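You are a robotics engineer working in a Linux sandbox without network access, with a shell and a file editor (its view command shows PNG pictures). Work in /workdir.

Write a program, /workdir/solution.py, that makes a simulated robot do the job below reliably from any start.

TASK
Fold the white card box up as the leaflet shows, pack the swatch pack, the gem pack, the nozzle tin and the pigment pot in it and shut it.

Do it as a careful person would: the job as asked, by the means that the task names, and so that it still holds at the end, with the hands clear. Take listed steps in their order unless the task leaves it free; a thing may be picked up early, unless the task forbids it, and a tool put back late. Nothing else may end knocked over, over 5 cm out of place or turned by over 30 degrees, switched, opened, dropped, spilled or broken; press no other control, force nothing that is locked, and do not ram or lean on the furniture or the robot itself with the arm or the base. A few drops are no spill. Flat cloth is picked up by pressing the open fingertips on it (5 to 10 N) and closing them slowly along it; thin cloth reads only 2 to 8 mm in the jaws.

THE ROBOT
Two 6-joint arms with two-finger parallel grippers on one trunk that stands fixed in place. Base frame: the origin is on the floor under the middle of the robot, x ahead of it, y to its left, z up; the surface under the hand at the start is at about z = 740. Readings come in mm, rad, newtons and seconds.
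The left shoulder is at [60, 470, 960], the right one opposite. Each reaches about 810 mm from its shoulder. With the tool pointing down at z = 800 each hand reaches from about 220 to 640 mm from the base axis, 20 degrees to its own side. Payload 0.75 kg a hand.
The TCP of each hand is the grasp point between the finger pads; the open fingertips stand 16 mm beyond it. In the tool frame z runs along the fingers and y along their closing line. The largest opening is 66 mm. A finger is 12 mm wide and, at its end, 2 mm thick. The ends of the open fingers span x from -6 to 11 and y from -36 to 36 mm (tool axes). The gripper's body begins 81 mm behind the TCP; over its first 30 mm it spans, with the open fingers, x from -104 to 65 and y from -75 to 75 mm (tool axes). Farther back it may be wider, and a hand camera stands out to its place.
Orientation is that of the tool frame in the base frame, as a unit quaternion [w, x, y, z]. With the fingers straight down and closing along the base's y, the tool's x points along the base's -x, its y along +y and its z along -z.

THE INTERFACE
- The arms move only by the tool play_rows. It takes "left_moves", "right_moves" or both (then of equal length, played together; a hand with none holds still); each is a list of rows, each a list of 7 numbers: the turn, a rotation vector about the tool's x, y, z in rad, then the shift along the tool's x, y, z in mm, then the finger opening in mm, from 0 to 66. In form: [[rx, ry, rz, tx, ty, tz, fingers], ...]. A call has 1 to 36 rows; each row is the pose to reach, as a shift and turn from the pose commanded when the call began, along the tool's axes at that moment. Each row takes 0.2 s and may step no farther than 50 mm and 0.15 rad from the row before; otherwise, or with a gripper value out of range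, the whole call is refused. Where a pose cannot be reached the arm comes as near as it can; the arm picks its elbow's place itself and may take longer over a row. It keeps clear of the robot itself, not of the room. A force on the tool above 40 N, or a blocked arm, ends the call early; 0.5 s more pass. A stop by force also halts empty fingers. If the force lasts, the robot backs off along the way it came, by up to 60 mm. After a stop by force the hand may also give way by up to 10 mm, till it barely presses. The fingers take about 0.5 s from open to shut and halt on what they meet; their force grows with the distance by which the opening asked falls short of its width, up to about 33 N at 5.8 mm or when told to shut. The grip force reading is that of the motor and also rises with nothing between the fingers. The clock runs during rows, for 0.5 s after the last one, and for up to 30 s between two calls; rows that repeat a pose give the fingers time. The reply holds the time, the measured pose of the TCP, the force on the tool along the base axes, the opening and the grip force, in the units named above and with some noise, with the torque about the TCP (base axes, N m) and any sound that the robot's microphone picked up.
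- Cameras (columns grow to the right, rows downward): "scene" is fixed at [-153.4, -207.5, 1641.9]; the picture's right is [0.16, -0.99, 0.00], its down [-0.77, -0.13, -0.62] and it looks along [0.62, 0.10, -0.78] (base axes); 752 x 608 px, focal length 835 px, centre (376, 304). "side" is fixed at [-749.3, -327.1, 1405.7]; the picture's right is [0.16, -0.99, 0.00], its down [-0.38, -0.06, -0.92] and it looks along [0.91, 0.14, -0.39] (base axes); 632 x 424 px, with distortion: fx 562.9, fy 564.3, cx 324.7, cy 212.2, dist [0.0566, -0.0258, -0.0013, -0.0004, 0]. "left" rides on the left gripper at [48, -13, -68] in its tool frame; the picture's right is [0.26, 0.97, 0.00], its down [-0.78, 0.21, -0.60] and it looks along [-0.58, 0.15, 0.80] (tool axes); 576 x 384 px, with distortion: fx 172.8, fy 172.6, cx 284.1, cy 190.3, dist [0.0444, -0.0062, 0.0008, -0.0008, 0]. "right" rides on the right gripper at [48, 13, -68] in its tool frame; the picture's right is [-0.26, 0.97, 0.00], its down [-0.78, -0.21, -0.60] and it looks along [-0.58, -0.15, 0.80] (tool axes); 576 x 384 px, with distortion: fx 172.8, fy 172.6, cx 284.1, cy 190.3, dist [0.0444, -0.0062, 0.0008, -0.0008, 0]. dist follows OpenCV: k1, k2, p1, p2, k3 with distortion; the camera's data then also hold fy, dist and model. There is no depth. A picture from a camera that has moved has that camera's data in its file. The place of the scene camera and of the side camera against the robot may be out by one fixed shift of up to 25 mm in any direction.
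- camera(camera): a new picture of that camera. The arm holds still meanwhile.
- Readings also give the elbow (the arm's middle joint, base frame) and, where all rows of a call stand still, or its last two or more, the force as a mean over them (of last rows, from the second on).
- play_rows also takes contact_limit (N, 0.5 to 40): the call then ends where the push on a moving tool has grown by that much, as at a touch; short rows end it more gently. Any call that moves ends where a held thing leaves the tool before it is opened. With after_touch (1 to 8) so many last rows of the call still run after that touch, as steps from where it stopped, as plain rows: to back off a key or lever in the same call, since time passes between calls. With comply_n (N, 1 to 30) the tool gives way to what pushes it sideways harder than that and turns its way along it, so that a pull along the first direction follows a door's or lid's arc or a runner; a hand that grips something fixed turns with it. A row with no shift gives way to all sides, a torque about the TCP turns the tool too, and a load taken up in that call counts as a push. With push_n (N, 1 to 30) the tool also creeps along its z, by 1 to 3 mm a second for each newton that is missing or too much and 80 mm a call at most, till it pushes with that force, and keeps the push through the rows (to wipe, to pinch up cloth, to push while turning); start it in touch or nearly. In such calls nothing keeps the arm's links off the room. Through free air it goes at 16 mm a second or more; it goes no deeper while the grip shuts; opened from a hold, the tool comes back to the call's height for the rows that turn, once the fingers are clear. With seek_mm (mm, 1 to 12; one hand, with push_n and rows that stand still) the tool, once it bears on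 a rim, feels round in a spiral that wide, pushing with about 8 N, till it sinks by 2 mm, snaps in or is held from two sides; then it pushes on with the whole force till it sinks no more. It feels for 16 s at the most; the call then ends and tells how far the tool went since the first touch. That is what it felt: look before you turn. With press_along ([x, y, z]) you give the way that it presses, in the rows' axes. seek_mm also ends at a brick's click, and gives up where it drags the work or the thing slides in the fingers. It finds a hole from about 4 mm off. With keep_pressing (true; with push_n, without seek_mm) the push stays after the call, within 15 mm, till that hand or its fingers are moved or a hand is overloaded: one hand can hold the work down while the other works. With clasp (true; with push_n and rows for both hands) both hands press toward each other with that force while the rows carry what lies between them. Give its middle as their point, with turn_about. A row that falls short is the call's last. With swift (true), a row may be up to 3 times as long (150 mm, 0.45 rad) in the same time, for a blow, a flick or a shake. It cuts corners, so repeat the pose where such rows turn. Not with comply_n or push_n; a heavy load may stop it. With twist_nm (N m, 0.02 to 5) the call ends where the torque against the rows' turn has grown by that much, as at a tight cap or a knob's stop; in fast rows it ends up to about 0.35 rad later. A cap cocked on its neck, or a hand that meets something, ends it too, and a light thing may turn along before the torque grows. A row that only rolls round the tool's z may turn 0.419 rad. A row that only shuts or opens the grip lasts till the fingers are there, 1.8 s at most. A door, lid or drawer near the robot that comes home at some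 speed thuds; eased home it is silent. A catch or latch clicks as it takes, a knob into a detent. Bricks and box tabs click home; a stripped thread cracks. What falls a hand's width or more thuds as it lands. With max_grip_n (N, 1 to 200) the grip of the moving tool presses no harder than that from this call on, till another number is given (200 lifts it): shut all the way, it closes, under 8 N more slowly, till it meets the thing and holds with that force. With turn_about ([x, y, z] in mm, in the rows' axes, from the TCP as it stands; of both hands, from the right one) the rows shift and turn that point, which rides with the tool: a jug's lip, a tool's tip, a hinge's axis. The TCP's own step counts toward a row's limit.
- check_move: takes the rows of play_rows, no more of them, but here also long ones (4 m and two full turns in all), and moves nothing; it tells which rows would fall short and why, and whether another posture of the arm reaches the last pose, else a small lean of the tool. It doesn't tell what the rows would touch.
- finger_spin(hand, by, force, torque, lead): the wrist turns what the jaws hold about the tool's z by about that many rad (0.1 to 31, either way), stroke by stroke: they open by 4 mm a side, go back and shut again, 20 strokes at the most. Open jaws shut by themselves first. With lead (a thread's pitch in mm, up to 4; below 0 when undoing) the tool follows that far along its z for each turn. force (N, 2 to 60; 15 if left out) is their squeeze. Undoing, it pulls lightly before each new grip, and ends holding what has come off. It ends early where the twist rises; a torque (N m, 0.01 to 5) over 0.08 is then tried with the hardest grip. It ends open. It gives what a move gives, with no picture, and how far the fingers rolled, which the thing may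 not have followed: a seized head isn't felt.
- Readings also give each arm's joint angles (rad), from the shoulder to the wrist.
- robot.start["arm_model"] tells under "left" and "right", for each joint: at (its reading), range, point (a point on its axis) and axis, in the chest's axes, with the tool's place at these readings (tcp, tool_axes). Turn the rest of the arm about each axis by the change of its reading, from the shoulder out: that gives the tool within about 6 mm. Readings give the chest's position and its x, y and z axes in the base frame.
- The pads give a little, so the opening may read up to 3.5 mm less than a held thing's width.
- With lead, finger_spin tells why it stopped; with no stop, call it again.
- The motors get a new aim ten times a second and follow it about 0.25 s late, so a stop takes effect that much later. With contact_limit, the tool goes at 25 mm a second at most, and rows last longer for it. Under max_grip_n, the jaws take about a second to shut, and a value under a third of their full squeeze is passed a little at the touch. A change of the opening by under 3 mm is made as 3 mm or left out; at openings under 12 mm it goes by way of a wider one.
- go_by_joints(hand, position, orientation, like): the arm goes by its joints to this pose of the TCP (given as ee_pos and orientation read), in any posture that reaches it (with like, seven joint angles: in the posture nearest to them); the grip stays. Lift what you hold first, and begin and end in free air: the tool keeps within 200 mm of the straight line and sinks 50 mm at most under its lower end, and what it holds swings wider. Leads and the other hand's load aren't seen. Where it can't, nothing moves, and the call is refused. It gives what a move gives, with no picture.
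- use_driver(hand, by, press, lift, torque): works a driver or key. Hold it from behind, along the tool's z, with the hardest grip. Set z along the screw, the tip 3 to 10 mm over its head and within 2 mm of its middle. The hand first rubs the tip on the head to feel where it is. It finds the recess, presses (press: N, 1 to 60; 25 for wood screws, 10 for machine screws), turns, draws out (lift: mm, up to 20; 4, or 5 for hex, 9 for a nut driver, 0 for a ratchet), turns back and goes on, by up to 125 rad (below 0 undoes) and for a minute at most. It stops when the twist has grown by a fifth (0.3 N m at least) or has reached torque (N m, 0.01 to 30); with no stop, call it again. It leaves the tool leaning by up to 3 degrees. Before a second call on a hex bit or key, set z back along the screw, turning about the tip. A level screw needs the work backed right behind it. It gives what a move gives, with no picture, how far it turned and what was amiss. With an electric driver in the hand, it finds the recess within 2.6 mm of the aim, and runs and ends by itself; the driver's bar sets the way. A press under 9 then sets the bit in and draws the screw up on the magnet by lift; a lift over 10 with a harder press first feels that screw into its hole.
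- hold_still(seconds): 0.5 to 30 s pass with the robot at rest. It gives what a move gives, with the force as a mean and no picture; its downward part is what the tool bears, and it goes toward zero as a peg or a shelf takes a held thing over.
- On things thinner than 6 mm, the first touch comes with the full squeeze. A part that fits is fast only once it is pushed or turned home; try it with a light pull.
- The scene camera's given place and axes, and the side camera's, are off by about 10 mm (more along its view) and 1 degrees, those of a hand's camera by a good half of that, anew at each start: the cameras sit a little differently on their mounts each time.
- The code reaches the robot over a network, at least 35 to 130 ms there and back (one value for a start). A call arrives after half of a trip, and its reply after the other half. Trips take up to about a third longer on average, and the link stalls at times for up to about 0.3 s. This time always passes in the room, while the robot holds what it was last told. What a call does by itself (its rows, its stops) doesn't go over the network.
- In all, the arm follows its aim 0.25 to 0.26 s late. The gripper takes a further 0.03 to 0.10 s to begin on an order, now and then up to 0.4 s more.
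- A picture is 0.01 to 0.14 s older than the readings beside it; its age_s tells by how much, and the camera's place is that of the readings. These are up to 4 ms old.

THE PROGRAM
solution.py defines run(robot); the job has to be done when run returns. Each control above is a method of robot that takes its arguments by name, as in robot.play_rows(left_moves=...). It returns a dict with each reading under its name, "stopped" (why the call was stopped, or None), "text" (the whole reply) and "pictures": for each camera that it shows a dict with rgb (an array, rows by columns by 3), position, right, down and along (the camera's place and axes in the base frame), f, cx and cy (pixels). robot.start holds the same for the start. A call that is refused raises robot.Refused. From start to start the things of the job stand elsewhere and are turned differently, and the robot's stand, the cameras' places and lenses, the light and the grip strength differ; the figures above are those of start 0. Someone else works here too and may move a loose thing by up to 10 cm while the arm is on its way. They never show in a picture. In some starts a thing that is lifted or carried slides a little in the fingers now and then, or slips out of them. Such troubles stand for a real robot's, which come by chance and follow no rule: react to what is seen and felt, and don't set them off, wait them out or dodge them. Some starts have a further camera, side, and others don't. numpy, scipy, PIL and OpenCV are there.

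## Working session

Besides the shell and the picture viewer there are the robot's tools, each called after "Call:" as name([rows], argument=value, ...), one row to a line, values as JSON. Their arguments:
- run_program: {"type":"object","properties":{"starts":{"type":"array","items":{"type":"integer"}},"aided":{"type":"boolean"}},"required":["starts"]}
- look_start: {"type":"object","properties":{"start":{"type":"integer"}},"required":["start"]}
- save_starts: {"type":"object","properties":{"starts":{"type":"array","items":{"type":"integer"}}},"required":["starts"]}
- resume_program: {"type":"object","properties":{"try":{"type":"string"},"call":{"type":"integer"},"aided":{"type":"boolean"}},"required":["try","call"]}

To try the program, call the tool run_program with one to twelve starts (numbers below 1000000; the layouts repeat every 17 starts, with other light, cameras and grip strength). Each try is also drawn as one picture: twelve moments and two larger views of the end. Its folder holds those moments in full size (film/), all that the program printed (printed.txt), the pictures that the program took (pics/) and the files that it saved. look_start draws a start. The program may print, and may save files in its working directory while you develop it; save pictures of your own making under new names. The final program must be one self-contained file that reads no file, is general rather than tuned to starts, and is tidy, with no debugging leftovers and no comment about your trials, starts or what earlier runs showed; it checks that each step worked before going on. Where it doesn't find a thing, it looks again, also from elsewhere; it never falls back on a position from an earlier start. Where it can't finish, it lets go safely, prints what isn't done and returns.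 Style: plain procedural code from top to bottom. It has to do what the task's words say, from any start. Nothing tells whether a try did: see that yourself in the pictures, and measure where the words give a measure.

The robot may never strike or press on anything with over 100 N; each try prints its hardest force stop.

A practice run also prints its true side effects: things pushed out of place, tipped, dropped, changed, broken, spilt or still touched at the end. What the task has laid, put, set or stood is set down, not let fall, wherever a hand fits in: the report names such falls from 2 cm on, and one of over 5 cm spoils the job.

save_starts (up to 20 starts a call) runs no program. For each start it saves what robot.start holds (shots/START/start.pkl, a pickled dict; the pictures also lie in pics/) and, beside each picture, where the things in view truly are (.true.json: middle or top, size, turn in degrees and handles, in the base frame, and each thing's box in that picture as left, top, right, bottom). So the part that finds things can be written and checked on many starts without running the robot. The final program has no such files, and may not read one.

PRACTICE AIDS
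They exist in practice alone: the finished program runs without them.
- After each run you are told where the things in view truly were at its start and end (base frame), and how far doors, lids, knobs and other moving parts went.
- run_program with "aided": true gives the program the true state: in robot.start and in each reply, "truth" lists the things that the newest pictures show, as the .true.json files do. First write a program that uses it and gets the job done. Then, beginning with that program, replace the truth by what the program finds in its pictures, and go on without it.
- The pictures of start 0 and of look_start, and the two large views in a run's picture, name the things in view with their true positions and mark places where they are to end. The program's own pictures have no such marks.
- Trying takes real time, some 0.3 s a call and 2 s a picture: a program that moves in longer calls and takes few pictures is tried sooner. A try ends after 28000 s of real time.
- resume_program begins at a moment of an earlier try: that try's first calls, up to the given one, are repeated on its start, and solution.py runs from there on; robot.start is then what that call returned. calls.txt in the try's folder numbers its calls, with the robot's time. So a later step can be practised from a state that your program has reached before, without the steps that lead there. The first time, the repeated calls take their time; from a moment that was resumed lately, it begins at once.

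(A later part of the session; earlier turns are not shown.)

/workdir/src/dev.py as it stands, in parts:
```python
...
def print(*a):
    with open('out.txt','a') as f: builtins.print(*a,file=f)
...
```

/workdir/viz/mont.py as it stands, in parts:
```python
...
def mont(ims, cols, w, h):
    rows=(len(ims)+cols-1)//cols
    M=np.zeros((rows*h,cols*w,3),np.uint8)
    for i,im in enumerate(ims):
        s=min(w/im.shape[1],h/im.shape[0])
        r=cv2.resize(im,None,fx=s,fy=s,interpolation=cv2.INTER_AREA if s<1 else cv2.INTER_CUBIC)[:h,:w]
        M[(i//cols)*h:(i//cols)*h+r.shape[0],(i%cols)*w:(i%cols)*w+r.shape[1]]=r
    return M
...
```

Call:
run_program(starts=[136,137,138,139,140,141,142,143,144,145,146,147])

```text
start 136: the program ran to its end; ended at 1652 s after 791 calls; force stops 0; side effects: none; picture: runs/094_start136/film.png
truly, at the start (base frame, mm): white card box middle [376.0, -154.0, 741.0], turned 130.0 degrees; swatch pack middle [675.0, -155.0, 750.0], turned 0.0 degrees; white card box inside top [374.0, -155.0, 743.0], turned 130.0 degrees; gem pack middle [556.0, 192.0, 750.0], turned 32.0 degrees; nozzle tin middle [426.0, 114.0, 750.0], turned -16.0 degrees; pigment pot middle [614.0, 122.0, 751.0], turned 143.0 degrees; white card box left side middle [448.0, -241.0, 741.0], turned to -0.0 degrees (shut 90.0, open 0.0); white card box back wall middle [296.0, -220.0, 741.0], turned to -0.0 degrees (shut 90.0, open 0.0); white card box left back ear middle [369.0, -307.0, 741.0], turned to 0.0 degrees (shut 90.0, open 0.0); white card box front wall middle [455.0, -88.0, 741.0], turned to -0.0 degrees (shut 90.0, open 0.0); white card box left front ear middle [527.0, -176.0, 741.0], turned to -0.0 degrees (shut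 90.0, open 0.0); white card box wall top middle [478.0, -69.0, 741.0], turned to -0.0 degrees (shut 90.0, open 0.0); white card box right side middle [303.0, -67.0, 741.0], turned to -0.0 degrees (shut 90.0, open 0.0); white card box right back ear middle [225.0, -133.0, 741.0], turned to 0.0 degrees (shut 90.0, open 0.0); white card box inner wall middle [501.0, -51.0, 741.0], turned to -0.0 degrees (shut 90.0, open 0.0); white card box lid middle [221.0, -283.0, 741.0], turned to 0.0 degrees (shut 90.0, open 0.0)
truly, at the end (base frame, mm): white card box middle [393.0, 23.0, 741.0], turned -179.0 degrees; swatch pack middle [362.0, -7.0, 753.0], turned 91.0 degrees; white card box inside top [393.0, 21.0, 743.0], turned -179.0 degrees; gem pack middle [426.0, -10.0, 753.0], turned -85.0 degrees; nozzle tin middle [423.0, 52.0, 753.0], turned -140.0 degrees; pigment pot middle [359.0, 56.0, 754.0], turned -86.0 degrees; box leaflet middle [524.0, -460.0, 873.0], turned -154.0 degrees; white card box wall top middle [392.0, 96.0, 794.0], turned to 92.9 degrees (shut 90.0, open 0.0); white card box right front ear middle [334.0, 95.0, 768.0], turned to 89.6 degrees (shut 90.0, open 0.0); white card box front wall middle [391.0, 99.0, 768.0], turned to 89.5 degrees (shut 90.0, open 0.0); white card box inner wall middle [392.0, 92.0, 768.0], turned to 86.3 degrees (shut 90.0, open 0.0); white card box lid flap middle [392.0, 88.0, 770.0], turned to 86.6 degrees (shut 90.0, open 0.0); white card box left front ear middle [449.0, 97.0, 768.0], turned to 89.6 degrees (shut 90.0, open 0.0)
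truly, parts that move: white card box left side turns from 90 (shut) to 0 (open) degrees: -0 at the start, -0 to 140.1 on the way, 89.7 at the end; white card box back wall turns from 90 (shut) to 0 (open) degrees: -0 at the start, -0.1 to 90.5 on the way, 87.6 at the end; white card box left back ear turns from 90 (shut) to 0 (open) degrees: 0 at the start, -11.4 to 161 on the way, 89.5 at the end; white card box front wall turns from 90 (shut) to 0 (open) degrees: -0 at the start, -0.1 to 94.1 on the way, 89.5 at the end; white card box left front ear turns from 90 (shut) to 0 (open) degrees: -0 at the start, -11.4 to 161.2 on the way, 89.6 at the end; white card box wall top turns from 90 (shut) to 0 (open) degrees: -0 at the start, -0 to 94.2 on the way, 92.9 at the end; white card box right side turns from 90 (shut) to 0 (open) degrees: -0 at the start, -0 to 138.9 on the way, 89.7 at the end; white card box right back ear turns from 90 (shut) to 0 (open) degrees: 0 at the start, -8.8 to 150 on the way, 89.5 at the end
Trying again: the jaws have lost the edge of the right lid wing
The box is folded, packed and shut.

start 137: the program ran to its end; ended at 1739 s after 856 calls; force stops 0; side effects: none; picture: runs/094_start137/film.png
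truly, at the start (base frame, mm): white card box middle [295.0, -124.0, 741.0], turned 122.0 degrees; swatch pack middle [549.0, 33.0, 750.0], turned -81.0 degrees; white card box inside top [294.0, -125.0, 743.0], turned 122.0 degrees; gem pack middle [694.0, 204.0, 750.0], turned -44.0 degrees; nozzle tin middle [624.0, 91.0, 750.0], turned 75.0 degrees; pigment pot middle [484.0, 101.0, 751.0], turned -91.0 degrees; white card box right front ear middle [322.0, 26.0, 741.0], turned to -0.0 degrees (shut 90.0, open 0.0); white card box front wall middle [383.0, -69.0, 741.0], turned to -0.0 degrees (shut 90.0, open 0.0); white card box left side middle [356.0, -220.0, 741.0], turned to -0.0 degrees (shut 90.0, open 0.0); white card box wall top middle [408.0, -53.0, 741.0], turned to -0.0 degrees (shut 90.0, open 0.0); white card box left front ear middle [442.0, -165.0, 741.0], turned to -0.0 degrees (shut 90.0, open 0.0); white card box inner wall middle [433.0, -38.0, 741.0], turned to -0.0 degrees (shut 90.0, open 0.0); white card box back wall middle [208.0, -179.0, 741.0], turned to -0.0 degrees (shut 90.0, open 0.0); white card box right side middle [235.0, -28.0, 741.0], turned to -0.0 degrees (shut 90.0, open 0.0); white card box left back ear middle [269.0, -274.0, 741.0], turned to 0.0 degrees (shut 90.0, open 0.0); white card box lid middle [125.0, -231.0, 741.0], turned to -0.0 degrees (shut 90.0, open 0.0)
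truly, at the end (base frame, mm): white card box middle [414.0, 23.0, 741.0], turned 167.0 degrees; swatch pack middle [372.0, 5.0, 753.0], turned -102.0 degrees; white card box inside top [414.0, 21.0, 743.0], turned 167.0 degrees; gem pack middle [438.0, -19.0, 753.0], turned -102.0 degrees; nozzle tin middle [448.0, 45.0, 753.0], turned 32.0 degrees; pigment pot middle [389.0, 65.0, 754.0], turned -95.0 degrees; box leaflet middle [564.0, -345.0, 873.0], turned -142.0 degrees; white card box right front ear middle [374.0, 107.0, 768.0], turned to 89.6 degrees (shut 90.0, open 0.0); white card box wall top middle [430.0, 94.0, 795.0], turned to 89.9 degrees (shut 90.0, open 0.0); white card box front wall middle [431.0, 98.0, 768.0], turned to 89.5 degrees (shut 90.0, open 0.0); white card box inner wall middle [429.0, 91.0, 768.0], turned to 89.4 degrees (shut 90.0, open 0.0); white card box lid flap middle [428.0, 86.0, 770.0], turned to 86.5 degrees (shut 90.0, open 0.0)
truly, parts that move: white card box right front ear turns from 90 (shut) to 0 (open) degrees: -0 at the start, -10.4 to 148.7 on the way, 89.6 at the end; white card box front wall turns from 90 (shut) to 0 (open) degrees: -0 at the start, -0.1 to 96.3 on the way, 89.5 at the end; white card box left side turns from 90 (shut) to 0 (open) degrees: -0 at the start, -0 to 140.8 on the way, 89.4 at the end; white card box wall top turns from 90 (shut) to 0 (open) degrees: -0 at the start, -0.2 to 90.7 on the way, 89.9 at the end; white card box left front ear turns from 90 (shut) to 0 (open) degrees: -0 at the start, -12.8 to 160 on the way, 89.6 at the end; white card box inner wall turns from 90 (shut) to 0 (open) degrees: -0 at the start, -0 to 123.4 on the way, 89.4 at the end; white card box back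 wall turns from 90 (shut) to 0 (open) degrees: -0 at the start, -0.1 to 90.5 on the way, 87.5 at the end; white card box right side turns from 90 (shut) to 0 (open) degrees: -0 at the start, -0 to 139.7 on the way, 89.4 at the end
Trying again: the jaws have lost the edge of the left lid wing
Trying again: the swatch pack is not in the jaws
The box is folded, packed and shut.

start 138: the program ran to its end; ended at 1556 s after 797 calls; force stops 0; side effects: none; picture: runs/094_start138/film.png
truly, at the start (base frame, mm): white card box middle [333.0, -16.0, 741.0], turned -174.0 degrees; swatch pack middle [479.0, 303.0, 750.0], turned 127.0 degrees; white card box inside top [334.0, -17.0, 743.0], turned -174.0 degrees; gem pack middle [392.0, 244.0, 750.0], turned 106.0 degrees; nozzle tin middle [434.0, 425.0, 750.0], turned 4.0 degrees; pigment pot middle [266.0, 395.0, 751.0], turned -124.0 degrees; white card box front wall middle [324.0, 87.0, 741.0], turned to -0.0 degrees (shut 90.0, open 0.0); white card box right side middle [221.0, -26.0, 741.0], turned to -0.0 degrees (shut 90.0, open 0.0); white card box right front ear middle [211.0, 76.0, 741.0], turned to -0.0 degrees (shut 90.0, open 0.0); white card box wall top middle [321.0, 117.0, 741.0], turned to -0.0 degrees (shut 90.0, open 0.0); white card box inner wall middle [318.0, 146.0, 741.0], turned to -0.0 degrees (shut 90.0, open 0.0); white card box back wall middle [343.0, -118.0, 741.0], turned to -0.0 degrees (shut 90.0, open 0.0); white card box left side middle [446.0, -5.0, 741.0], turned to -0.0 degrees (shut 90.0, open 0.0); white card box left front ear middle [436.0, 97.0, 741.0], turned to -0.0 degrees (shut 90.0, open 0.0); white card box right back ear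 middle [231.0, -128.0, 741.0], turned to 0.0 degrees (shut 90.0, open 0.0); white card box left back ear middle [456.0, -107.0, 741.0], turned to 0.0 degrees (shut 90.0, open 0.0)
truly, at the end (base frame, mm): white card box middle [389.0, 19.0, 741.0], turned -176.0 degrees; swatch pack middle [357.0, -14.0, 753.0], turned 94.0 degrees; white card box inside top [389.0, 17.0, 743.0], turned -176.0 degrees; gem pack middle [423.0, -14.0, 753.0], turned 94.0 degrees; nozzle tin middle [419.0, 50.0, 753.0], turned 98.0 degrees; pigment pot middle [354.0, 49.0, 754.0], turned -36.0 degrees; white card box wall top middle [384.0, 92.0, 795.0], turned to 89.3 degrees (shut 90.0, open 0.0); white card box right front ear middle [327.0, 88.0, 768.0], turned to 89.6 degrees (shut 90.0, open 0.0); white card box front wall middle [384.0, 96.0, 768.0], turned to 89.5 degrees (shut 90.0, open 0.0); white card box inner wall middle [384.0, 89.0, 768.0], turned to 89.9 degrees (shut 90.0, open 0.0); white card box lid flap middle [385.0, 84.0, 771.0], turned to 87.3 degrees (shut 90.0, open 0.0); white card box left front ear middle [441.0, 96.0, 768.0], turned to 89.6 degrees (shut 90.0, open 0.0); white card box right back ear middle [337.0, -58.0, 768.0], turned to 89.5 degrees (shut 90.0, open 0.0)
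truly, parts that move: white card box front wall turns from 90 (shut) to 0 (open) degrees: -0 at the start, -0.1 to 90.6 on the way, 89.5 at the end; white card box right side turns from 90 (shut) to 0 (open) degrees: -0 at the start, -0 to 143.4 on the way, 89.3 at the end; white card box right front ear turns from 90 (shut) to 0 (open) degrees: -0 at the start, -19.8 to 157.2 on the way, 89.6 at the end; white card box wall top turns from 90 (shut) to 0 (open) degrees: -0 at the start, -0 to 90.2 on the way, 89.3 at the end; white card box inner wall turns from 90 (shut) to 0 (open) degrees: -0 at the start, -0 to 131 on the way, 89.9 at the end; white card box back wall turns from 90 (shut) to 0 (open) degrees: -0 at the start, -0.2 to 90.5 on the way, 88 at the end; white card box left side turns from 90 (shut) to 0 (open) degrees: -0 at the start, -0 to 142.7 on the way, 89.3 at the end; white card box left front ear turns from 90 (shut) to 0 (open) degrees: -0 at the start, -13.4 to 158.9 on the way, 89.6 at the end
Trying again: the jaws have lost the edge of the left side
The box is folded, packed and shut.

start 139: the program ran to its end; ended at 42 s after 43 calls; force stops 0; side effects: none; picture: runs/094_start139/film.png
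truly, at the start (base frame, mm): white card box middle [378.0, -55.0, 741.0], turned 147.0 degrees; swatch pack middle [516.0, 157.0, 750.0], turned 5.0 degrees; white card box inside top [377.0, -57.0, 743.0], turned 147.0 degrees; gem pack middle [369.0, 270.0, 750.0], turned 121.0 degrees; nozzle tin middle [338.0, 360.0, 750.0], turned 124.0 degrees; pigment pot middle [506.0, 283.0, 751.0], turned -110.0 degrees; white card box right side middle [282.0, 5.0, 741.0], turned to -0.0 degrees (shut 90.0, open 0.0); white card box right back ear middle [227.0, -81.0, 741.0], turned to 0.0 degrees (shut 90.0, open 0.0); white card box back wall middle [322.0, -143.0, 741.0], turned to -0.0 degrees (shut 90.0, open 0.0); white card box right front ear middle [338.0, 92.0, 741.0], turned to -0.0 degrees (shut 90.0, open 0.0); white card box front wall middle [433.0, 32.0, 741.0], turned to -0.0 degrees (shut 90.0, open 0.0); white card box right lid wing middle [181.0, -173.0, 741.0], turned to 0.0 degrees (shut 90.0, open 0.0); white card box wall top middle [449.0, 57.0, 741.0], turned to -0.0 degrees (shut 90.0, open 0.0); white card box lid middle [269.0, -225.0, 741.0], turned to -0.0 degrees (shut 90.0, open 0.0); white card box left side middle [473.0, -116.0, 741.0], turned to -0.0 degrees (shut 90.0, open 0.0); white card box left back ear middle [418.0, -203.0, 741.0], turned to 0.0 degrees (shut 90.0, open 0.0)
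truly, at the end (base frame, mm): white card box middle [378.0, -55.0, 741.0], turned 147.0 degrees; swatch pack middle [516.0, 157.0, 750.0], turned 5.0 degrees; white card box inside top [377.0, -57.0, 743.0], turned 147.0 degrees; gem pack middle [369.0, 270.0, 750.0], turned 121.0 degrees; nozzle tin middle [338.0, 360.0, 750.0], turned 124.0 degrees; pigment pot middle [506.0, 283.0, 751.0], turned -110.0 degrees; white card box left back ear middle [418.0, -203.0, 741.0], turned to 0.0 degrees (shut 90.0, open 0.0); white card box left side middle [473.0, -116.0, 741.0], turned to -0.0 degrees (shut 90.0, open 0.0); white card box left lid wing middle [354.0, -283.0, 741.0], turned to 0.0 degrees (shut 90.0, open 0.0); white card box back wall middle [322.0, -143.0, 741.0], turned to -0.0 degrees (shut 90.0, open 0.0); white card box left front ear middle [528.0, -30.0, 741.0], turned to -0.0 degrees (shut 90.0, open 0.0); white card box lid middle [269.0, -225.0, 741.0], turned to -0.0 degrees (shut 90.0, open 0.0); white card box front wall middle [433.0, 32.0, 741.0], turned to -0.0 degrees (shut 90.0, open 0.0); white card box lid flap middle [219.0, -304.0, 741.0], turned to 0.0 degrees (shut 90.0, open 0.0); white card box wall top middle [449.0, 57.0, 741.0], turned to -0.0 degrees (shut 90.0, open 0.0); white card box right back ear middle [227.0, -81.0, 741.0], turned to 0.0 degrees (shut 90.0, open 0.0)
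truly, parts that move: white card box right side turns from 90 (shut) to 0 (open) degrees: -0 at the start, -0 to -0 on the way, -0 at the end; white card box right back ear turns from 90 (shut) to 0 (open) degrees: 0 at the start, 0 to 0 on the way, 0 at the end; white card box back wall turns from 90 (shut) to 0 (open) degrees: -0 at the start, -0 to -0 on the way, -0 at the end; white card box right front ear turns from 90 (shut) to 0 (open) degrees: -0 at the start, -0 to -0 on the way, -0 at the end; white card box front wall turns from 90 (shut) to 0 (open) degrees: -0 at the start, -0 to -0 on the way, -0 at the end; white card box right lid wing turns from 90 (shut) to 0 (open) degrees: 0 at the start, 0 to 0 on the way, 0 at the end; white card box wall top turns from 90 (shut) to 0 (open) degrees: -0 at the start, -0 to -0 on the way, -0 at the end; white card box lid turns from 90 (shut) to 0 (open) degrees: -0 at the start, -0 to -0 on the way, -0 at the end
Looking again: the pictures of the left camera are dark
Looking again: the pictures of the left camera are dark
Looking again: the pictures of the left camera are dark
Stopped: the cameras do not show the flat box. Not done: find the box and the items; bring the box within reach; fold up the sides; fold in the ears; fold and lock the front wall; fold the wings, the flap and the lid; pack the four items; shut the box.

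start 140: the program ran to its end; ended at 43 s after 43 calls; force stops 0; side effects: none; picture: runs/094_start140/film.png
truly, at the start (base frame, mm): white card box middle [304.0, -179.0, 741.0], turned 167.0 degrees; swatch pack middle [544.0, -46.0, 750.0], turned -107.0 degrees; white card box inside top [304.0, -181.0, 743.0], turned 167.0 degrees; gem pack middle [692.0, 160.0, 750.0], turned -146.0 degrees; nozzle tin middle [382.0, 65.0, 750.0], turned -130.0 degrees; pigment pot middle [536.0, 91.0, 751.0], turned 39.0 degrees; white card box inner wall middle [341.0, -21.0, 741.0], turned to -0.0 degrees (shut 90.0, open 0.0); white card box front wall middle [327.0, -79.0, 741.0], turned to -0.0 degrees (shut 90.0, open 0.0); white card box wall top middle [334.0, -49.0, 741.0], turned to -0.0 degrees (shut 90.0, open 0.0); white card box left side middle [414.0, -205.0, 741.0], turned to -0.0 degrees (shut 90.0, open 0.0); white card box left front ear middle [437.0, -105.0, 741.0], turned to -0.0 degrees (shut 90.0, open 0.0); white card box right side middle [194.0, -154.0, 741.0], turned to 0.0 degrees (shut 90.0, open 0.0); white card box right front ear middle [217.0, -54.0, 741.0], turned to -0.0 degrees (shut 90.0, open 0.0); white card box back wall middle [281.0, -280.0, 741.0], turned to -0.0 degrees (shut 90.0, open 0.0); white card box left back ear middle [391.0, -304.0, 741.0], turned to 0.0 degrees (shut 90.0, open 0.0); white card box right back ear middle [171.0, -254.0, 741.0], turned to 0.0 degrees (shut 90.0, open 0.0)
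truly, at the end (base frame, mm): white card box middle [304.0, -179.0, 741.0], turned 167.0 degrees; swatch pack middle [544.0, -46.0, 750.0], turned -107.0 degrees; white card box inside top [304.0, -181.0, 743.0], turned 167.0 degrees; gem pack middle [692.0, 160.0, 750.0], turned -146.0 degrees; nozzle tin middle [382.0, 65.0, 750.0], turned -130.0 degrees; pigment pot middle [536.0, 91.0, 751.0], turned 39.0 degrees; white card box left side middle [414.0, -205.0, 741.0], turned to -0.0 degrees (shut 90.0, open 0.0); white card box left front ear middle [437.0, -105.0, 741.0], turned to -0.0 degrees (shut 90.0, open 0.0); white card box left back ear middle [391.0, -304.0, 741.0], turned to 0.0 degrees (shut 90.0, open 0.0); box leaflet middle [579.0, -480.0, 873.0], turned -134.0 degrees; white card box front wall middle [327.0, -79.0, 741.0], turned to -0.0 degrees (shut 90.0, open 0.0); white card box back wall middle [281.0, -280.0, 741.0], turned to -0.0 degrees (shut 90.0, open 0.0); white card box wall top middle [334.0, -49.0, 741.0], turned to -0.0 degrees (shut 90.0, open 0.0); white card box left lid wing middle [358.0, -401.0, 741.0], turned to 0.0 degrees (shut 90.0, open 0.0); white card box inner wall middle [341.0, -21.0, 741.0], turned to -0.0 degrees (shut 90.0, open 0.0); white card box lid middle [259.0, -375.0, 741.0], turned to 0.0 degrees (shut 90.0, open 0.0)
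truly, parts that move: white card box inner wall turns from 90 (shut) to 0 (open) degrees: -0 at the start, -0 to -0 on the way, -0 at the end; white card box front wall turns from 90 (shut) to 0 (open) degrees: -0 at the start, -0 to -0 on the way, -0 at the end; white card box wall top turns from 90 (shut) to 0 (open) degrees: -0 at the start, -0 to -0 on the way, -0 at the end; white card box left side turns from 90 (shut) to 0 (open) degrees: -0 at the start, -0 to -0 on the way, -0 at the end; white card box left front ear turns from 90 (shut) to 0 (open) degrees: -0 at the start, -0 to -0 on the way, -0 at the end; white card box right side turns from 90 (shut) to 0 (open) degrees: 0 at the start, 0 to 0 on the way, 0 at the end; white card box right front ear turns from 90 (shut) to 0 (open) degrees: -0 at the start, -0 to -0 on the way, -0 at the end; white card box back wall turns from 90 (shut) to 0 (open) degrees: -0 at the start, -0 to -0 on the way, -0 at the end
Looking again: the pictures of the left camera are dark
Looking again: the pictures of the left camera are dark
Looking again: the pictures of the left camera are dark
Stopped: the cameras do not show the flat box. Not done: find the box and the items; bring the box within reach; fold up the sides; fold in the ears; fold and lock the front wall; fold the wings, the flap and the lid; pack the four items; shut the box.

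start 141: the program ran to its end; ended at 1601 s after 813 calls; force stops 1, the hardest at 40 N; side effects: none; picture: runs/094_start141/film.png
truly, at the start (base frame, mm): white card box middle [487.0, -49.0, 741.0], turned -165.0 degrees; swatch pack middle [616.0, 344.0, 750.0], turned 20.0 degrees; white card box inside top [487.0, -51.0, 743.0], turned -165.0 degrees; gem pack middle [427.0, 211.0, 750.0], turned -109.0 degrees; nozzle tin middle [299.0, 229.0, 750.0], turned -21.0 degrees; pigment pot middle [395.0, 324.0, 751.0], turned -162.0 degrees; white card box right side middle [378.0, -79.0, 741.0], turned to -0.0 degrees (shut 90.0, open 0.0); white card box right front ear middle [351.0, 20.0, 741.0], turned to -0.0 degrees (shut 90.0, open 0.0); white card box front wall middle [460.0, 50.0, 741.0], turned to -0.0 degrees (shut 90.0, open 0.0); white card box right back ear middle [404.0, -178.0, 741.0], turned to 0.0 degrees (shut 90.0, open 0.0); white card box wall top middle [452.0, 79.0, 741.0], turned to -0.0 degrees (shut 90.0, open 0.0); white card box inner wall middle [445.0, 108.0, 741.0], turned to -0.0 degrees (shut 90.0, open 0.0); white card box back wall middle [514.0, -149.0, 741.0], turned to -0.0 degrees (shut 90.0, open 0.0); white card box left side middle [596.0, -20.0, 741.0], turned to -0.0 degrees (shut 90.0, open 0.0); white card box left front ear middle [569.0, 79.0, 741.0], turned to -0.0 degrees (shut 90.0, open 0.0); white card box right lid wing middle [441.0, -273.0, 741.0], turned to 0.0 degrees (shut 90.0, open 0.0)
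truly, at the end (base frame, mm): white card box middle [397.0, -1.0, 741.0], turned 177.0 degrees; swatch pack middle [362.0, -28.0, 753.0], turned -93.0 degrees; white card box inside top [397.0, -3.0, 743.0], turned 177.0 degrees; gem pack middle [426.0, -35.0, 753.0], turned -93.0 degrees; nozzle tin middle [430.0, 28.0, 753.0], turned 75.0 degrees; pigment pot middle [366.0, 36.0, 754.0], turned -55.0 degrees; white card box wall top middle [401.0, 72.0, 795.0], turned to 89.1 degrees (shut 90.0, open 0.0); white card box right front ear middle [344.0, 75.0, 768.0], turned to 89.6 degrees (shut 90.0, open 0.0); white card box right back ear middle [335.0, -71.0, 768.0], turned to 89.5 degrees (shut 90.0, open 0.0); white card box back wall middle [392.0, -78.0, 768.0], turned to 88.5 degrees (shut 90.0, open 0.0); white card box front wall middle [401.0, 75.0, 768.0], turned to 89.5 degrees (shut 90.0, open 0.0)
truly, parts that move: white card box right side turns from 90 (shut) to 0 (open) degrees: -0 at the start, -0 to 139.2 on the way, 89.4 at the end; white card box right front ear turns from 90 (shut) to 0 (open) degrees: -0 at the start, -9.3 to 148.6 on the way, 89.6 at the end; white card box front wall turns from 90 (shut) to 0 (open) degrees: -0 at the start, -0.1 to 94.9 on the way, 89.5 at the end; white card box right back ear turns from 90 (shut) to 0 (open) degrees: 0 at the start, -9.3 to 144.3 on the way, 89.5 at the end; white card box wall top turns from 90 (shut) to 0 (open) degrees: -0 at the start, -0.1 to 90.1 on the way, 89.1 at the end; white card box inner wall turns from 90 (shut) to 0 (open) degrees: -0 at the start, -0 to 124.1 on the way, 90.1 at the end; white card box back wall turns from 90 (shut) to 0 (open) degrees: -0 at the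 start, -0.4 to 90.5 on the way, 88.5 at the end; white card box left side turns from 90 (shut) to 0 (open) degrees: -0 at the start, -0 to 140 on the way, 89.3 at the end
The box is folded, packed and shut.

start 142: the program ran to its end; ended at 1757 s after 884 calls; force stops 0; side effects: none; picture: runs/094_start142/film.png
truly, at the start (base frame, mm): white card box middle [343.0, -154.0, 741.0], turned -157.0 degrees; swatch pack middle [240.0, 208.0, 750.0], turned 7.0 degrees; white card box inside top [344.0, -156.0, 743.0], turned -157.0 degrees; gem pack middle [465.0, 202.0, 750.0], turned 71.0 degrees; nozzle tin middle [315.0, 293.0, 750.0], turned 91.0 degrees; pigment pot middle [350.0, 156.0, 751.0], turned 134.0 degrees; white card box front wall middle [304.0, -59.0, 741.0], turned to -0.0 degrees (shut 90.0, open 0.0); white card box wall top middle [292.0, -31.0, 741.0], turned to -0.0 degrees (shut 90.0, open 0.0); white card box left side middle [448.0, -111.0, 741.0], turned to -0.0 degrees (shut 90.0, open 0.0); white card box left front ear middle [409.0, -16.0, 741.0], turned to -0.0 degrees (shut 90.0, open 0.0); white card box inner wall middle [281.0, -4.0, 741.0], turned to -0.0 degrees (shut 90.0, open 0.0); white card box right side middle [239.0, -197.0, 741.0], turned to -0.0 degrees (shut 90.0, open 0.0); white card box right front ear middle [200.0, -103.0, 741.0], turned to -0.0 degrees (shut 90.0, open 0.0); white card box back wall middle [383.0, -249.0, 741.0], turned to -0.0 degrees (shut 90.0, open 0.0); white card box left back ear middle [487.0, -205.0, 741.0], turned to 0.0 degrees (shut 90.0, open 0.0); white card box right back ear middle [278.0, -292.0, 741.0], turned to 0.0 degrees (shut 90.0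, open 0.0)
truly, at the end (base frame, mm): white card box middle [401.0, 18.0, 741.0], turned 178.0 degrees; swatch pack middle [366.0, -8.0, 753.0], turned -92.0 degrees; white card box inside top [401.0, 16.0, 743.0], turned 178.0 degrees; gem pack middle [431.0, -17.0, 753.0], turned 88.0 degrees; nozzle tin middle [432.0, 47.0, 753.0], turned 169.0 degrees; pigment pot middle [368.0, 55.0, 754.0], turned 100.0 degrees; white card box wall top middle [404.0, 91.0, 795.0], turned to 89.2 degrees (shut 90.0, open 0.0); white card box right front ear middle [347.0, 93.0, 768.0], turned to 89.6 degrees (shut 90.0, open 0.0); white card box front wall middle [404.0, 95.0, 768.0], turned to 89.5 degrees (shut 90.0, open 0.0); white card box inner wall middle [404.0, 87.0, 768.0], turned to 90.0 degrees (shut 90.0, open 0.0); white card box lid flap middle [404.0, 83.0, 771.0], turned to 87.0 degrees (shut 90.0, open 0.0)
truly, parts that move: white card box front wall turns from 90 (shut) to 0 (open) degrees: -0 at the start, -0.1 to 92.2 on the way, 89.5 at the end; white card box wall top turns from 90 (shut) to 0 (open) degrees: -0 at the start, -0 to 90.6 on the way, 89.2 at the end; white card box left side turns from 90 (shut) to 0 (open) degrees: -0 at the start, -0.1 to 142.8 on the way, 89.3 at the end; white card box left front ear turns from 90 (shut) to 0 (open) degrees: -0 at the start, -13.4 to 159.8 on the way, 89.6 at the end; white card box inner wall turns from 90 (shut) to 0 (open) degrees: -0 at the start, -0 to 124.1 on the way, 90 at the end; white card box right side turns from 90 (shut) to 0 (open) degrees: -0 at the start, -0 to 143.8 on the way, 89.3 at the end; white card box right front ear turns from 90 (shut) to 0 (open) degrees: -0 at the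 start, -20.5 to 156.8 on the way, 89.6 at the end; white card box back wall turns from 90 (shut) to 0 (open) degrees: -0 at the start, -0.1 to 90.5 on the way, 87.5 at the end
Trying again: the jaws have lost the edge of the left side
The box is folded, packed and shut.

start 143: the program ran to its end; ended at 1587 s after 809 calls; force stops 0; side effects: none; picture: runs/094_start143/film.png
truly, at the start (base frame, mm): white card box middle [455.0, -114.0, 741.0], turned -157.0 degrees; swatch pack middle [506.0, 229.0, 750.0], turned 52.0 degrees; white card box inside top [455.0, -116.0, 743.0], turned -157.0 degrees; gem pack middle [685.0, 222.0, 750.0], turned 151.0 degrees; nozzle tin middle [270.0, 106.0, 750.0], turned -109.0 degrees; pigment pot middle [320.0, 378.0, 751.0], turned -10.0 degrees; white card box right front ear middle [310.0, -65.0, 741.0], turned to -0.0 degrees (shut 90.0, open 0.0); white card box front wall middle [414.0, -19.0, 741.0], turned to -0.0 degrees (shut 90.0, open 0.0); white card box wall top middle [402.0, 8.0, 741.0], turned to -0.0 degrees (shut 90.0, open 0.0); white card box right side middle [351.0, -159.0, 741.0], turned to -0.0 degrees (shut 90.0, open 0.0); white card box inner wall middle [390.0, 35.0, 741.0], turned to -0.0 degrees (shut 90.0, open 0.0); white card box left front ear middle [518.0, 25.0, 741.0], turned to -0.0 degrees (shut 90.0, open 0.0); white card box right back ear middle [391.0, -253.0, 741.0], turned to 0.0 degrees (shut 90.0, open 0.0); white card box back wall middle [495.0, -209.0, 741.0], turned to -0.0 degrees (shut 90.0, open 0.0); white card box left side middle [558.0, -70.0, 741.0], turned to -0.0 degrees (shut 90.0, open 0.0); white card box left back ear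 middle [599.0, -164.0, 741.0], turned to 0.0 degrees (shut 90.0, open 0.0)
truly, at the end (base frame, mm): white card box middle [394.0, -2.0, 741.0], turned 176.0 degrees; swatch pack middle [361.0, -29.0, 753.0], turned 86.0 degrees; white card box inside top [393.0, -4.0, 743.0], turned 176.0 degrees; gem pack middle [424.0, -39.0, 753.0], turned 88.0 degrees; nozzle tin middle [429.0, 23.0, 753.0], turned 96.0 degrees; pigment pot middle [366.0, 35.0, 754.0], turned 83.0 degrees; white card box wall top middle [399.0, 71.0, 795.0], turned to 90.4 degrees (shut 90.0, open 0.0); white card box right front ear middle [342.0, 76.0, 768.0], turned to 89.6 degrees (shut 90.0, open 0.0); white card box back wall middle [388.0, -79.0, 768.0], turned to 87.7 degrees (shut 90.0, open 0.0); white card box right back ear middle [331.0, -71.0, 768.0], turned to 89.5 degrees (shut 90.0, open 0.0); white card box front wall middle [399.0, 75.0, 768.0], turned to 89.5 degrees (shut 90.0, open 0.0); white card box inner wall middle [399.0, 68.0, 768.0], turned to 88.8 degrees (shut 90.0, open 0.0)
truly, parts that move: white card box right front ear turns from 90 (shut) to 0 (open) degrees: -0 at the start, -19.7 to 158.3 on the way, 89.6 at the end; white card box front wall turns from 90 (shut) to 0 (open) degrees: -0 at the start, -0.1 to 90.9 on the way, 89.5 at the end; white card box wall top turns from 90 (shut) to 0 (open) degrees: -0 at the start, -0 to 91.8 on the way, 90.4 at the end; white card box right side turns from 90 (shut) to 0 (open) degrees: -0 at the start, -0 to 143.4 on the way, 89.4 at the end; white card box inner wall turns from 90 (shut) to 0 (open) degrees: -0 at the start, -0 to 129 on the way, 88.8 at the end; white card box left front ear turns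 from 90 (shut) to 0 (open) degrees: -0 at the start, -12 to 161.4 on the way, 89.6 at the end; white card box right back ear turns from 90 (shut) to 0 (open) degrees: 0 at the start, -19.7 to 152.4 on the way, 89.5 at the end; white card box back wall turns from 90 (shut) to 0 (open) degrees: -0 at the start, -0.1 to 90.5 on the way, 87.7 at the end
Trying again: the nozzle tin is not in the jaws
The box is folded, packed and shut.

start 144: the program ran to its end; ended at 1507 s after 753 calls; force stops 0; side effects: none; picture: runs/094_start144/film.png
truly, at the start (base frame, mm): white card box middle [451.0, -26.0, 741.0], turned -178.0 degrees; swatch pack middle [340.0, 253.0, 750.0], turned -175.0 degrees; white card box inside top [451.0, -27.0, 743.0], turned -178.0 degrees; gem pack middle [545.0, 210.0, 750.0], turned -103.0 degrees; nozzle tin middle [527.0, 306.0, 750.0], turned 120.0 degrees; pigment pot middle [620.0, 288.0, 751.0], turned -149.0 degrees; white card box right side middle [338.0, -30.0, 741.0], turned to -0.0 degrees (shut 90.0, open 0.0); white card box right front ear middle [334.0, 72.0, 741.0], turned to -0.0 degrees (shut 90.0, open 0.0); white card box right back ear middle [343.0, -133.0, 741.0], turned to 0.0 degrees (shut 90.0, open 0.0); white card box front wall middle [447.0, 77.0, 741.0], turned to -0.0 degrees (shut 90.0, open 0.0); white card box back wall middle [456.0, -129.0, 741.0], turned to -0.0 degrees (shut 90.0, open 0.0); white card box wall top middle [446.0, 107.0, 741.0], turned to -0.0 degrees (shut 90.0, open 0.0); white card box inner wall middle [445.0, 137.0, 741.0], turned to -0.0 degrees (shut 90.0, open 0.0); white card box right lid wing middle [358.0, -234.0, 741.0], turned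 to 0.0 degrees (shut 90.0, open 0.0); white card box lid middle [460.0, -227.0, 741.0], turned to 0.0 degrees (shut 90.0, open 0.0); white card box left side middle [564.0, -21.0, 741.0], turned to -0.0 degrees (shut 90.0, open 0.0)
truly, at the end (base frame, mm): white card box middle [404.0, 0.0, 741.0], turned 176.0 degrees; swatch pack middle [371.0, -24.0, 753.0], turned -95.0 degrees; white card box inside top [404.0, -2.0, 743.0], turned 176.0 degrees; gem pack middle [435.0, -37.0, 753.0], turned -94.0 degrees; nozzle tin middle [438.0, 27.0, 753.0], turned 18.0 degrees; pigment pot middle [375.0, 39.0, 754.0], turned -64.0 degrees; white card box wall top middle [410.0, 73.0, 795.0], turned to 89.9 degrees (shut 90.0, open 0.0); white card box right front ear middle [353.0, 77.0, 768.0], turned to 89.6 degrees (shut 90.0, open 0.0); white card box right back ear middle [341.0, -69.0, 768.0], turned to 89.5 degrees (shut 90.0, open 0.0); white card box back wall middle [398.0, -77.0, 768.0], turned to 88.2 degrees (shut 90.0, open 0.0); white card box front wall middle [410.0, 76.0, 768.0], turned to 89.5 degrees (shut 90.0, open 0.0); white card box inner wall middle [410.0, 69.0, 768.0], turned to 89.3 degrees (shut 90.0, open 0.0)
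truly, parts that move: white card box right side turns from 90 (shut) to 0 (open) degrees: -0 at the start, -0 to 141.7 on the way, 89.4 at the end; white card box right front ear turns from 90 (shut) to 0 (open) degrees: -0 at the start, -14.6 to 158.8 on the way, 89.6 at the end; white card box right back ear turns from 90 (shut) to 0 (open) degrees: 0 at the start, -14.6 to 152.5 on the way, 89.5 at the end; white card box front wall turns from 90 (shut) to 0 (open) degrees: -0 at the start, -0.1 to 93.8 on the way, 89.5 at the end; white card box back wall turns from 90 (shut) to 0 (open) degrees: -0 at the start, -0.1 to 90.5 on the way, 88.2 at the end; white card box wall top turns from 90 (shut) to 0 (open) degrees: -0 at the start, -0.3 to 90.5 on the way, 89.9 at the end; white card box inner wall turns from 90 (shut) to 0 (open) degrees: -0 at the start, -0 to 122.1 on the way, 89.3 at the end; white card box right lid wing turns from 90 (shut) to 0 (open) degrees: 0 at the start, 0 to 152.4 on the way, 88 at the end
Trying again: the inner wall does not go down past the ears
Trying again: the jaws have lost the edge of the right lid wing
The box is folded, packed and shut.

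start 145: the program ran to its end; ended at 1610 s after 831 calls; force stops 1, the hardest at 40 N; side effects: none; picture: runs/094_start145/film.png
truly, at the start (base frame, mm): white card box middle [320.0, -31.0, 741.0], turned -149.0 degrees; swatch pack middle [471.0, 224.0, 750.0], turned -151.0 degrees; white card box inside top [321.0, -32.0, 743.0], turned -149.0 degrees; gem pack middle [252.0, 303.0, 750.0], turned 40.0 degrees; nozzle tin middle [441.0, 326.0, 750.0], turned 110.0 degrees; pigment pot middle [501.0, 134.0, 751.0], turned -10.0 degrees; white card box front wall middle [266.0, 58.0, 741.0], turned to -0.0 degrees (shut 90.0, open 0.0); white card box right side middle [223.0, -90.0, 741.0], turned to -0.0 degrees (shut 90.0, open 0.0); white card box wall top middle [250.0, 83.0, 741.0], turned to -0.0 degrees (shut 90.0, open 0.0); white card box right front ear middle [170.0, -2.0, 741.0], turned to -0.0 degrees (shut 90.0, open 0.0); white card box inner wall middle [235.0, 108.0, 741.0], turned to -0.0 degrees (shut 90.0, open 0.0); white card box left side middle [416.0, 28.0, 741.0], turned to -0.0 degrees (shut 90.0, open 0.0); white card box back wall middle [374.0, -119.0, 741.0], turned to -0.0 degrees (shut 90.0, open 0.0); white card box left front ear middle [363.0, 116.0, 741.0], turned to -0.0 degrees (shut 90.0, open 0.0); white card box right back ear middle [277.0, -177.0, 741.0], turned to 0.0 degrees (shut 90.0, open 0.0); white card box left back ear middle [470.0, -59.0, 741.0], turned to 0.0 degrees (shut 90.0, open 0.0)
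truly, at the end (base frame, mm): white card box middle [387.0, -4.0, 741.0], turned -173.0 degrees; swatch pack middle [357.0, -36.0, 753.0], turned 97.0 degrees; white card box inside top [388.0, -6.0, 743.0], turned -173.0 degrees; gem pack middle [424.0, -30.0, 753.0], turned 97.0 degrees; nozzle tin middle [414.0, 30.0, 753.0], turned 151.0 degrees; pigment pot middle [350.0, 28.0, 754.0], turned 129.0 degrees; white card box wall top middle [378.0, 69.0, 795.0], turned to 88.6 degrees (shut 90.0, open 0.0); white card box right back ear middle [340.0, -84.0, 768.0], turned to 89.5 degrees (shut 90.0, open 0.0); white card box front wall middle [377.0, 72.0, 768.0], turned to 89.5 degrees (shut 90.0, open 0.0); white card box back wall middle [397.0, -81.0, 768.0], turned to 88.8 degrees (shut 90.0, open 0.0); white card box inner wall middle [378.0, 65.0, 769.0], turned to 90.6 degrees (shut 90.0, open 0.0); white card box lid flap middle [379.0, 61.0, 768.0], turned to 87.2 degrees (shut 90.0, open 0.0); white card box left front ear middle [435.0, 76.0, 768.0], turned to 89.6 degrees (shut 90.0, open 0.0)
truly, parts that move: white card box front wall turns from 90 (shut) to 0 (open) degrees: -0 at the start, -0.1 to 97.4 on the way, 89.5 at the end; white card box right side turns from 90 (shut) to 0 (open) degrees: -0 at the start, -0 to 139.3 on the way, 89.5 at the end; white card box wall top turns from 90 (shut) to 0 (open) degrees: -0 at the start, -0 to 89.4 on the way, 88.6 at the end; white card box right front ear turns from 90 (shut) to 0 (open) degrees: -0 at the start, -9.8 to 147.1 on the way, 89.6 at the end; white card box inner wall turns from 90 (shut) to 0 (open) degrees: -0 at the start, -0 to 121.9 on the way, 90.6 at the end; white card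 box left side turns from 90 (shut) to 0 (open) degrees: -0 at the start, -0 to 138.9 on the way, 89.2 at the end; white card box back wall turns from 90 (shut) to 0 (open) degrees: -0 at the start, -0.3 to 90.5 on the way, 88.8 at the end; white card box left front ear turns from 90 (shut) to 0 (open) degrees: -0 at the start, -8.7 to 161.6 on the way, 89.6 at the end
Trying again: the jaws have lost the edge of the right lid wing
The box is folded, packed and shut.

start 146: the program ran to its end; ended at 1792 s after 899 calls; force stops 0; side effects: none; picture: runs/094_start146/film.png
truly, at the start (base frame, mm): white card box middle [293.0, -180.0, 741.0], turned 111.0 degrees; swatch pack middle [448.0, 64.0, 750.0], turned -82.0 degrees; white card box inside top [291.0, -181.0, 743.0], turned 111.0 degrees; gem pack middle [567.0, 3.0, 750.0], turned 135.0 degrees; nozzle tin middle [646.0, -244.0, 750.0], turned -113.0 degrees; pigment pot middle [484.0, -5.0, 751.0], turned -135.0 degrees; white card box left side middle [334.0, -286.0, 741.0], turned to -0.0 degrees (shut 90.0, open 0.0); white card box left front ear middle [429.0, -248.0, 741.0], turned to -0.0 degrees (shut 90.0, open 0.0); white card box front wall middle [389.0, -143.0, 741.0], turned to -0.0 degrees (shut 90.0, open 0.0); white card box wall top middle [417.0, -132.0, 741.0], turned to -0.0 degrees (shut 90.0, open 0.0); white card box inner wall middle [444.0, -121.0, 741.0], turned to -0.0 degrees (shut 90.0, open 0.0); white card box left back ear middle [238.0, -323.0, 741.0], turned to 0.0 degrees (shut 90.0, open 0.0); white card box back wall middle [196.0, -218.0, 741.0], turned to -0.0 degrees (shut 90.0, open 0.0); white card box right side middle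 [251.0, -75.0, 741.0], turned to -0.0 degrees (shut 90.0, open 0.0); white card box right front ear middle [347.0, -38.0, 741.0], turned to -0.0 degrees (shut 90.0, open 0.0); white card box right back ear middle [156.0, -112.0, 741.0], turned to 0.0 degrees (shut 90.0, open 0.0)
truly, at the end (base frame, mm): white card box middle [415.0, 2.0, 741.0], turned 169.0 degrees; swatch pack middle [379.0, -21.0, 753.0], turned -99.0 degrees; white card box inside top [415.0, 0.0, 743.0], turned 169.0 degrees; gem pack middle [441.0, -42.0, 753.0], turned 79.0 degrees; nozzle tin middle [453.0, 24.0, 753.0], turned -73.0 degrees; pigment pot middle [389.0, 41.0, 754.0], turned -155.0 degrees; box leaflet middle [488.0, -539.0, 873.0], turned -127.0 degrees; white card box wall top middle [429.0, 74.0, 794.0], turned to 93.6 degrees (shut 90.0, open 0.0); white card box right front ear middle [372.0, 85.0, 768.0], turned to 89.6 degrees (shut 90.0, open 0.0); white card box front wall middle [429.0, 78.0, 768.0], turned to 89.5 degrees (shut 90.0, open 0.0)
truly, parts that move: white card box left side turns from 90 (shut) to 0 (open) degrees: -0 at the start, -0 to 142.6 on the way, 89.8 at the end; white card box left front ear turns from 90 (shut) to 0 (open) degrees: -0 at the start, -13.1 to 164.8 on the way, 89.6 at the end; white card box front wall turns from 90 (shut) to 0 (open) degrees: -0 at the start, -0.1 to 92.5 on the way, 89.5 at the end; white card box wall top turns from 90 (shut) to 0 (open) degrees: -0 at the start, -1.3 to 94.9 on the way, 93.6 at the end; white card box inner wall turns from 90 (shut) to 0 (open) degrees: -0 at the start, -0.1 to 122.7 on the way, 85.6 at the end; white card box left back ear turns from 90 (shut) to 0 (open) degrees: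 0 at the start, -13.3 to 160.3 on the way, 89.5 at the end; white card box back wall turns from 90 (shut) to 0 (open) degrees: -0 at the start, -0.2 to 90.5 on the way, 87.6 at the end; white card box right side turns from 90 (shut) to 0 (open) degrees: -0 at the start, -0 to 143.6 on the way, 89.8 at the end
Trying again: the jaws have lost the edge of the right side
Trying again: the jaws have lost the edge of the left lid wing
The box is folded, packed and shut.

start 147: the program ran to its end; ended at 1798 s after 926 calls; force stops 0; side effects: none; picture: runs/094_start147/film.png
truly, at the start (base frame, mm): white card box middle [367.0, -51.0, 741.0], turned -150.0 degrees; swatch pack middle [354.0, 200.0, 750.0], turned 178.0 degrees; white card box inside top [368.0, -52.0, 743.0], turned -150.0 degrees; gem pack middle [484.0, 227.0, 750.0], turned -104.0 degrees; nozzle tin middle [512.0, 113.0, 750.0], turned -154.0 degrees; pigment pot middle [242.0, 354.0, 751.0], turned 68.0 degrees; white card box front wall middle [315.0, 39.0, 741.0], turned to -0.0 degrees (shut 90.0, open 0.0); white card box right side middle [269.0, -108.0, 741.0], turned to -0.0 degrees (shut 90.0, open 0.0); white card box back wall middle [419.0, -140.0, 741.0], turned to -0.0 degrees (shut 90.0, open 0.0); white card box wall top middle [300.0, 64.0, 741.0], turned to -0.0 degrees (shut 90.0, open 0.0); white card box left side middle [465.0, 6.0, 741.0], turned to -0.0 degrees (shut 90.0, open 0.0); white card box right front ear middle [218.0, -19.0, 741.0], turned to -0.0 degrees (shut 90.0, open 0.0); white card box right back ear middle [321.0, -196.0, 741.0], turned to 0.0 degrees (shut 90.0, open 0.0); white card box inner wall middle [285.0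, 90.0, 741.0], turned to -0.0 degrees (shut 90.0, open 0.0); white card box left front ear middle [413.0, 95.0, 741.0], turned to -0.0 degrees (shut 90.0, open 0.0); white card box left back ear middle [516.0, -82.0, 741.0], turned to 0.0 degrees (shut 90.0, open 0.0)
truly, at the end (base frame, mm): white card box middle [405.0, 20.0, 741.0], turned 176.0 degrees; swatch pack middle [371.0, -2.0, 753.0], turned -92.0 degrees; white card box inside top [405.0, 18.0, 743.0], turned 176.0 degrees; gem pack middle [431.0, -8.0, 753.0], turned 86.0 degrees; nozzle tin middle [438.0, 51.0, 753.0], turned -132.0 degrees; pigment pot middle [373.0, 63.0, 754.0], turned -26.0 degrees; white card box wall top middle [411.0, 93.0, 795.0], turned to 88.1 degrees (shut 90.0, open 0.0); white card box right front ear middle [353.0, 98.0, 768.0], turned to 89.6 degrees (shut 90.0, open 0.0); white card box front wall middle [411.0, 97.0, 768.0], turned to 89.5 degrees (shut 90.0, open 0.0); white card box inner wall middle [410.0, 89.0, 769.0], turned to 91.2 degrees (shut 90.0, open 0.0); white card box lid flap middle [410.0, 85.0, 768.0], turned to 85.8 degrees (shut 90.0, open 0.0)
truly, parts that move: white card box front wall turns from 90 (shut) to 0 (open) degrees: -0 at the start, -0.1 to 95.4 on the way, 89.5 at the end; white card box right side turns from 90 (shut) to 0 (open) degrees: -0 at the start, -0 to 140.2 on the way, 89.6 at the end; white card box back wall turns from 90 (shut) to 0 (open) degrees: -0 at the start, -0.1 to 90.5 on the way, 87.6 at the end; white card box wall top turns from 90 (shut) to 0 (open) degrees: -0 at the start, -0 to 89.4 on the way, 88.1 at the end; white card box left side turns from 90 (shut) to 0 (open) degrees: -0 at the start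, -0 to 145.1 on the way, 89.6 at the end; white card box right front ear turns from 90 (shut) to 0 (open) degrees: -0 at the start, -11.6 to 160.4 on the way, 89.6 at the end; white card box right back ear turns from 90 (shut) to 0 (open) degrees: 0 at the start, -11.6 to 154.9 on the way, 89.5 at the end; white card box inner wall turns from 90 (shut) to 0 (open) degrees: -0 at the start, -0 to 124.8 on the way, 91.2 at the end
The box is folded, packed and shut.
```

```bash
cd /workdir && python3 - <<'E'
import glob,cv2,numpy as np,sys
sys.path.insert(0,'viz'); from mont import mont
tiles=[]
for r in ('094_start139','094_start140'):
    fs=sorted(glob.glob('runs/%s/pics/*.png'%r)); print(r,len(fs),[f.split('/')[-1] for f in fs[:6]])
    for c in ('scene','side','left','right'):
        own=[cv2.imread(f).astype(np.float32) for f in fs if f.endswith(c+'.png')]
        if not own: continue
        print('  ',c,len(own),'mean %.2f max %d'%(np.mean(own),np.max(own)))
        a=cv2.GaussianBlur(own[0].mean(2),(0,0),5); print('      blurred range %.2f..%.2f'%(a.min(),a.max()))
        tiles.append(cv2.cvtColor(cv2.normalize(a,None,0,255,cv2.NORM_MINMAX).astype('uint8'),cv2.COLOR_GRAY2BGR))
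    film=[cv2.imread(f) for f in sorted(glob.glob('runs/%s/film/*'%r))]
    print('   film',[(int(f.max()),round(float((f.max(2)>0).mean()),4)) for f in film])
cv2.imwrite('viz/a.png',mont(tiles,4,376,280))
E
```

```text
094_start139 22 ['000_left.png', '000_right.png', '000_scene.png', '000_side.png', '004_left.png', '007_left.png']
   scene 1 mean 0.48 max 6
      blurred range 0.24..1.02
   side 1 mean 0.32 max 4
      blurred range 0.16..0.54
   left 10 mean 0.38 max 209
      blurred range 0.21..0.62
   right 10 mean 0.40 max 6
      blurred range 0.16..0.66
   film [(0, 0.0), (0, 0.0), (0, 0.0), (0, 0.0), (0, 0.0), (0, 0.0), (0, 0.0), (0, 0.0), (0, 0.0), (0, 0.0), (0, 0.0), (0, 0.0)]
094_start140 22 ['000_left.png', '000_right.png', '000_scene.png', '000_side.png', '004_left.png', '007_left.png']
   scene 1 mean 0.90 max 11
      blurred range 0.47..1.46
   side 1 mean 0.44 max 6
      blurred range 0.21..0.76
   left 10 mean 0.34 max 34
      blurred range 0.16..0.62
   right 10 mean 0.90 max 11
      blurred range 0.38..1.56
   film [(0, 0.0), (0, 0.0), (0, 0.0), (0, 0.0), (0, 0.0), (0, 0.0), (0, 0.0), (0, 0.0), (0, 0.0), (0, 0.0), (0, 0.0), (0, 0.0)]
```

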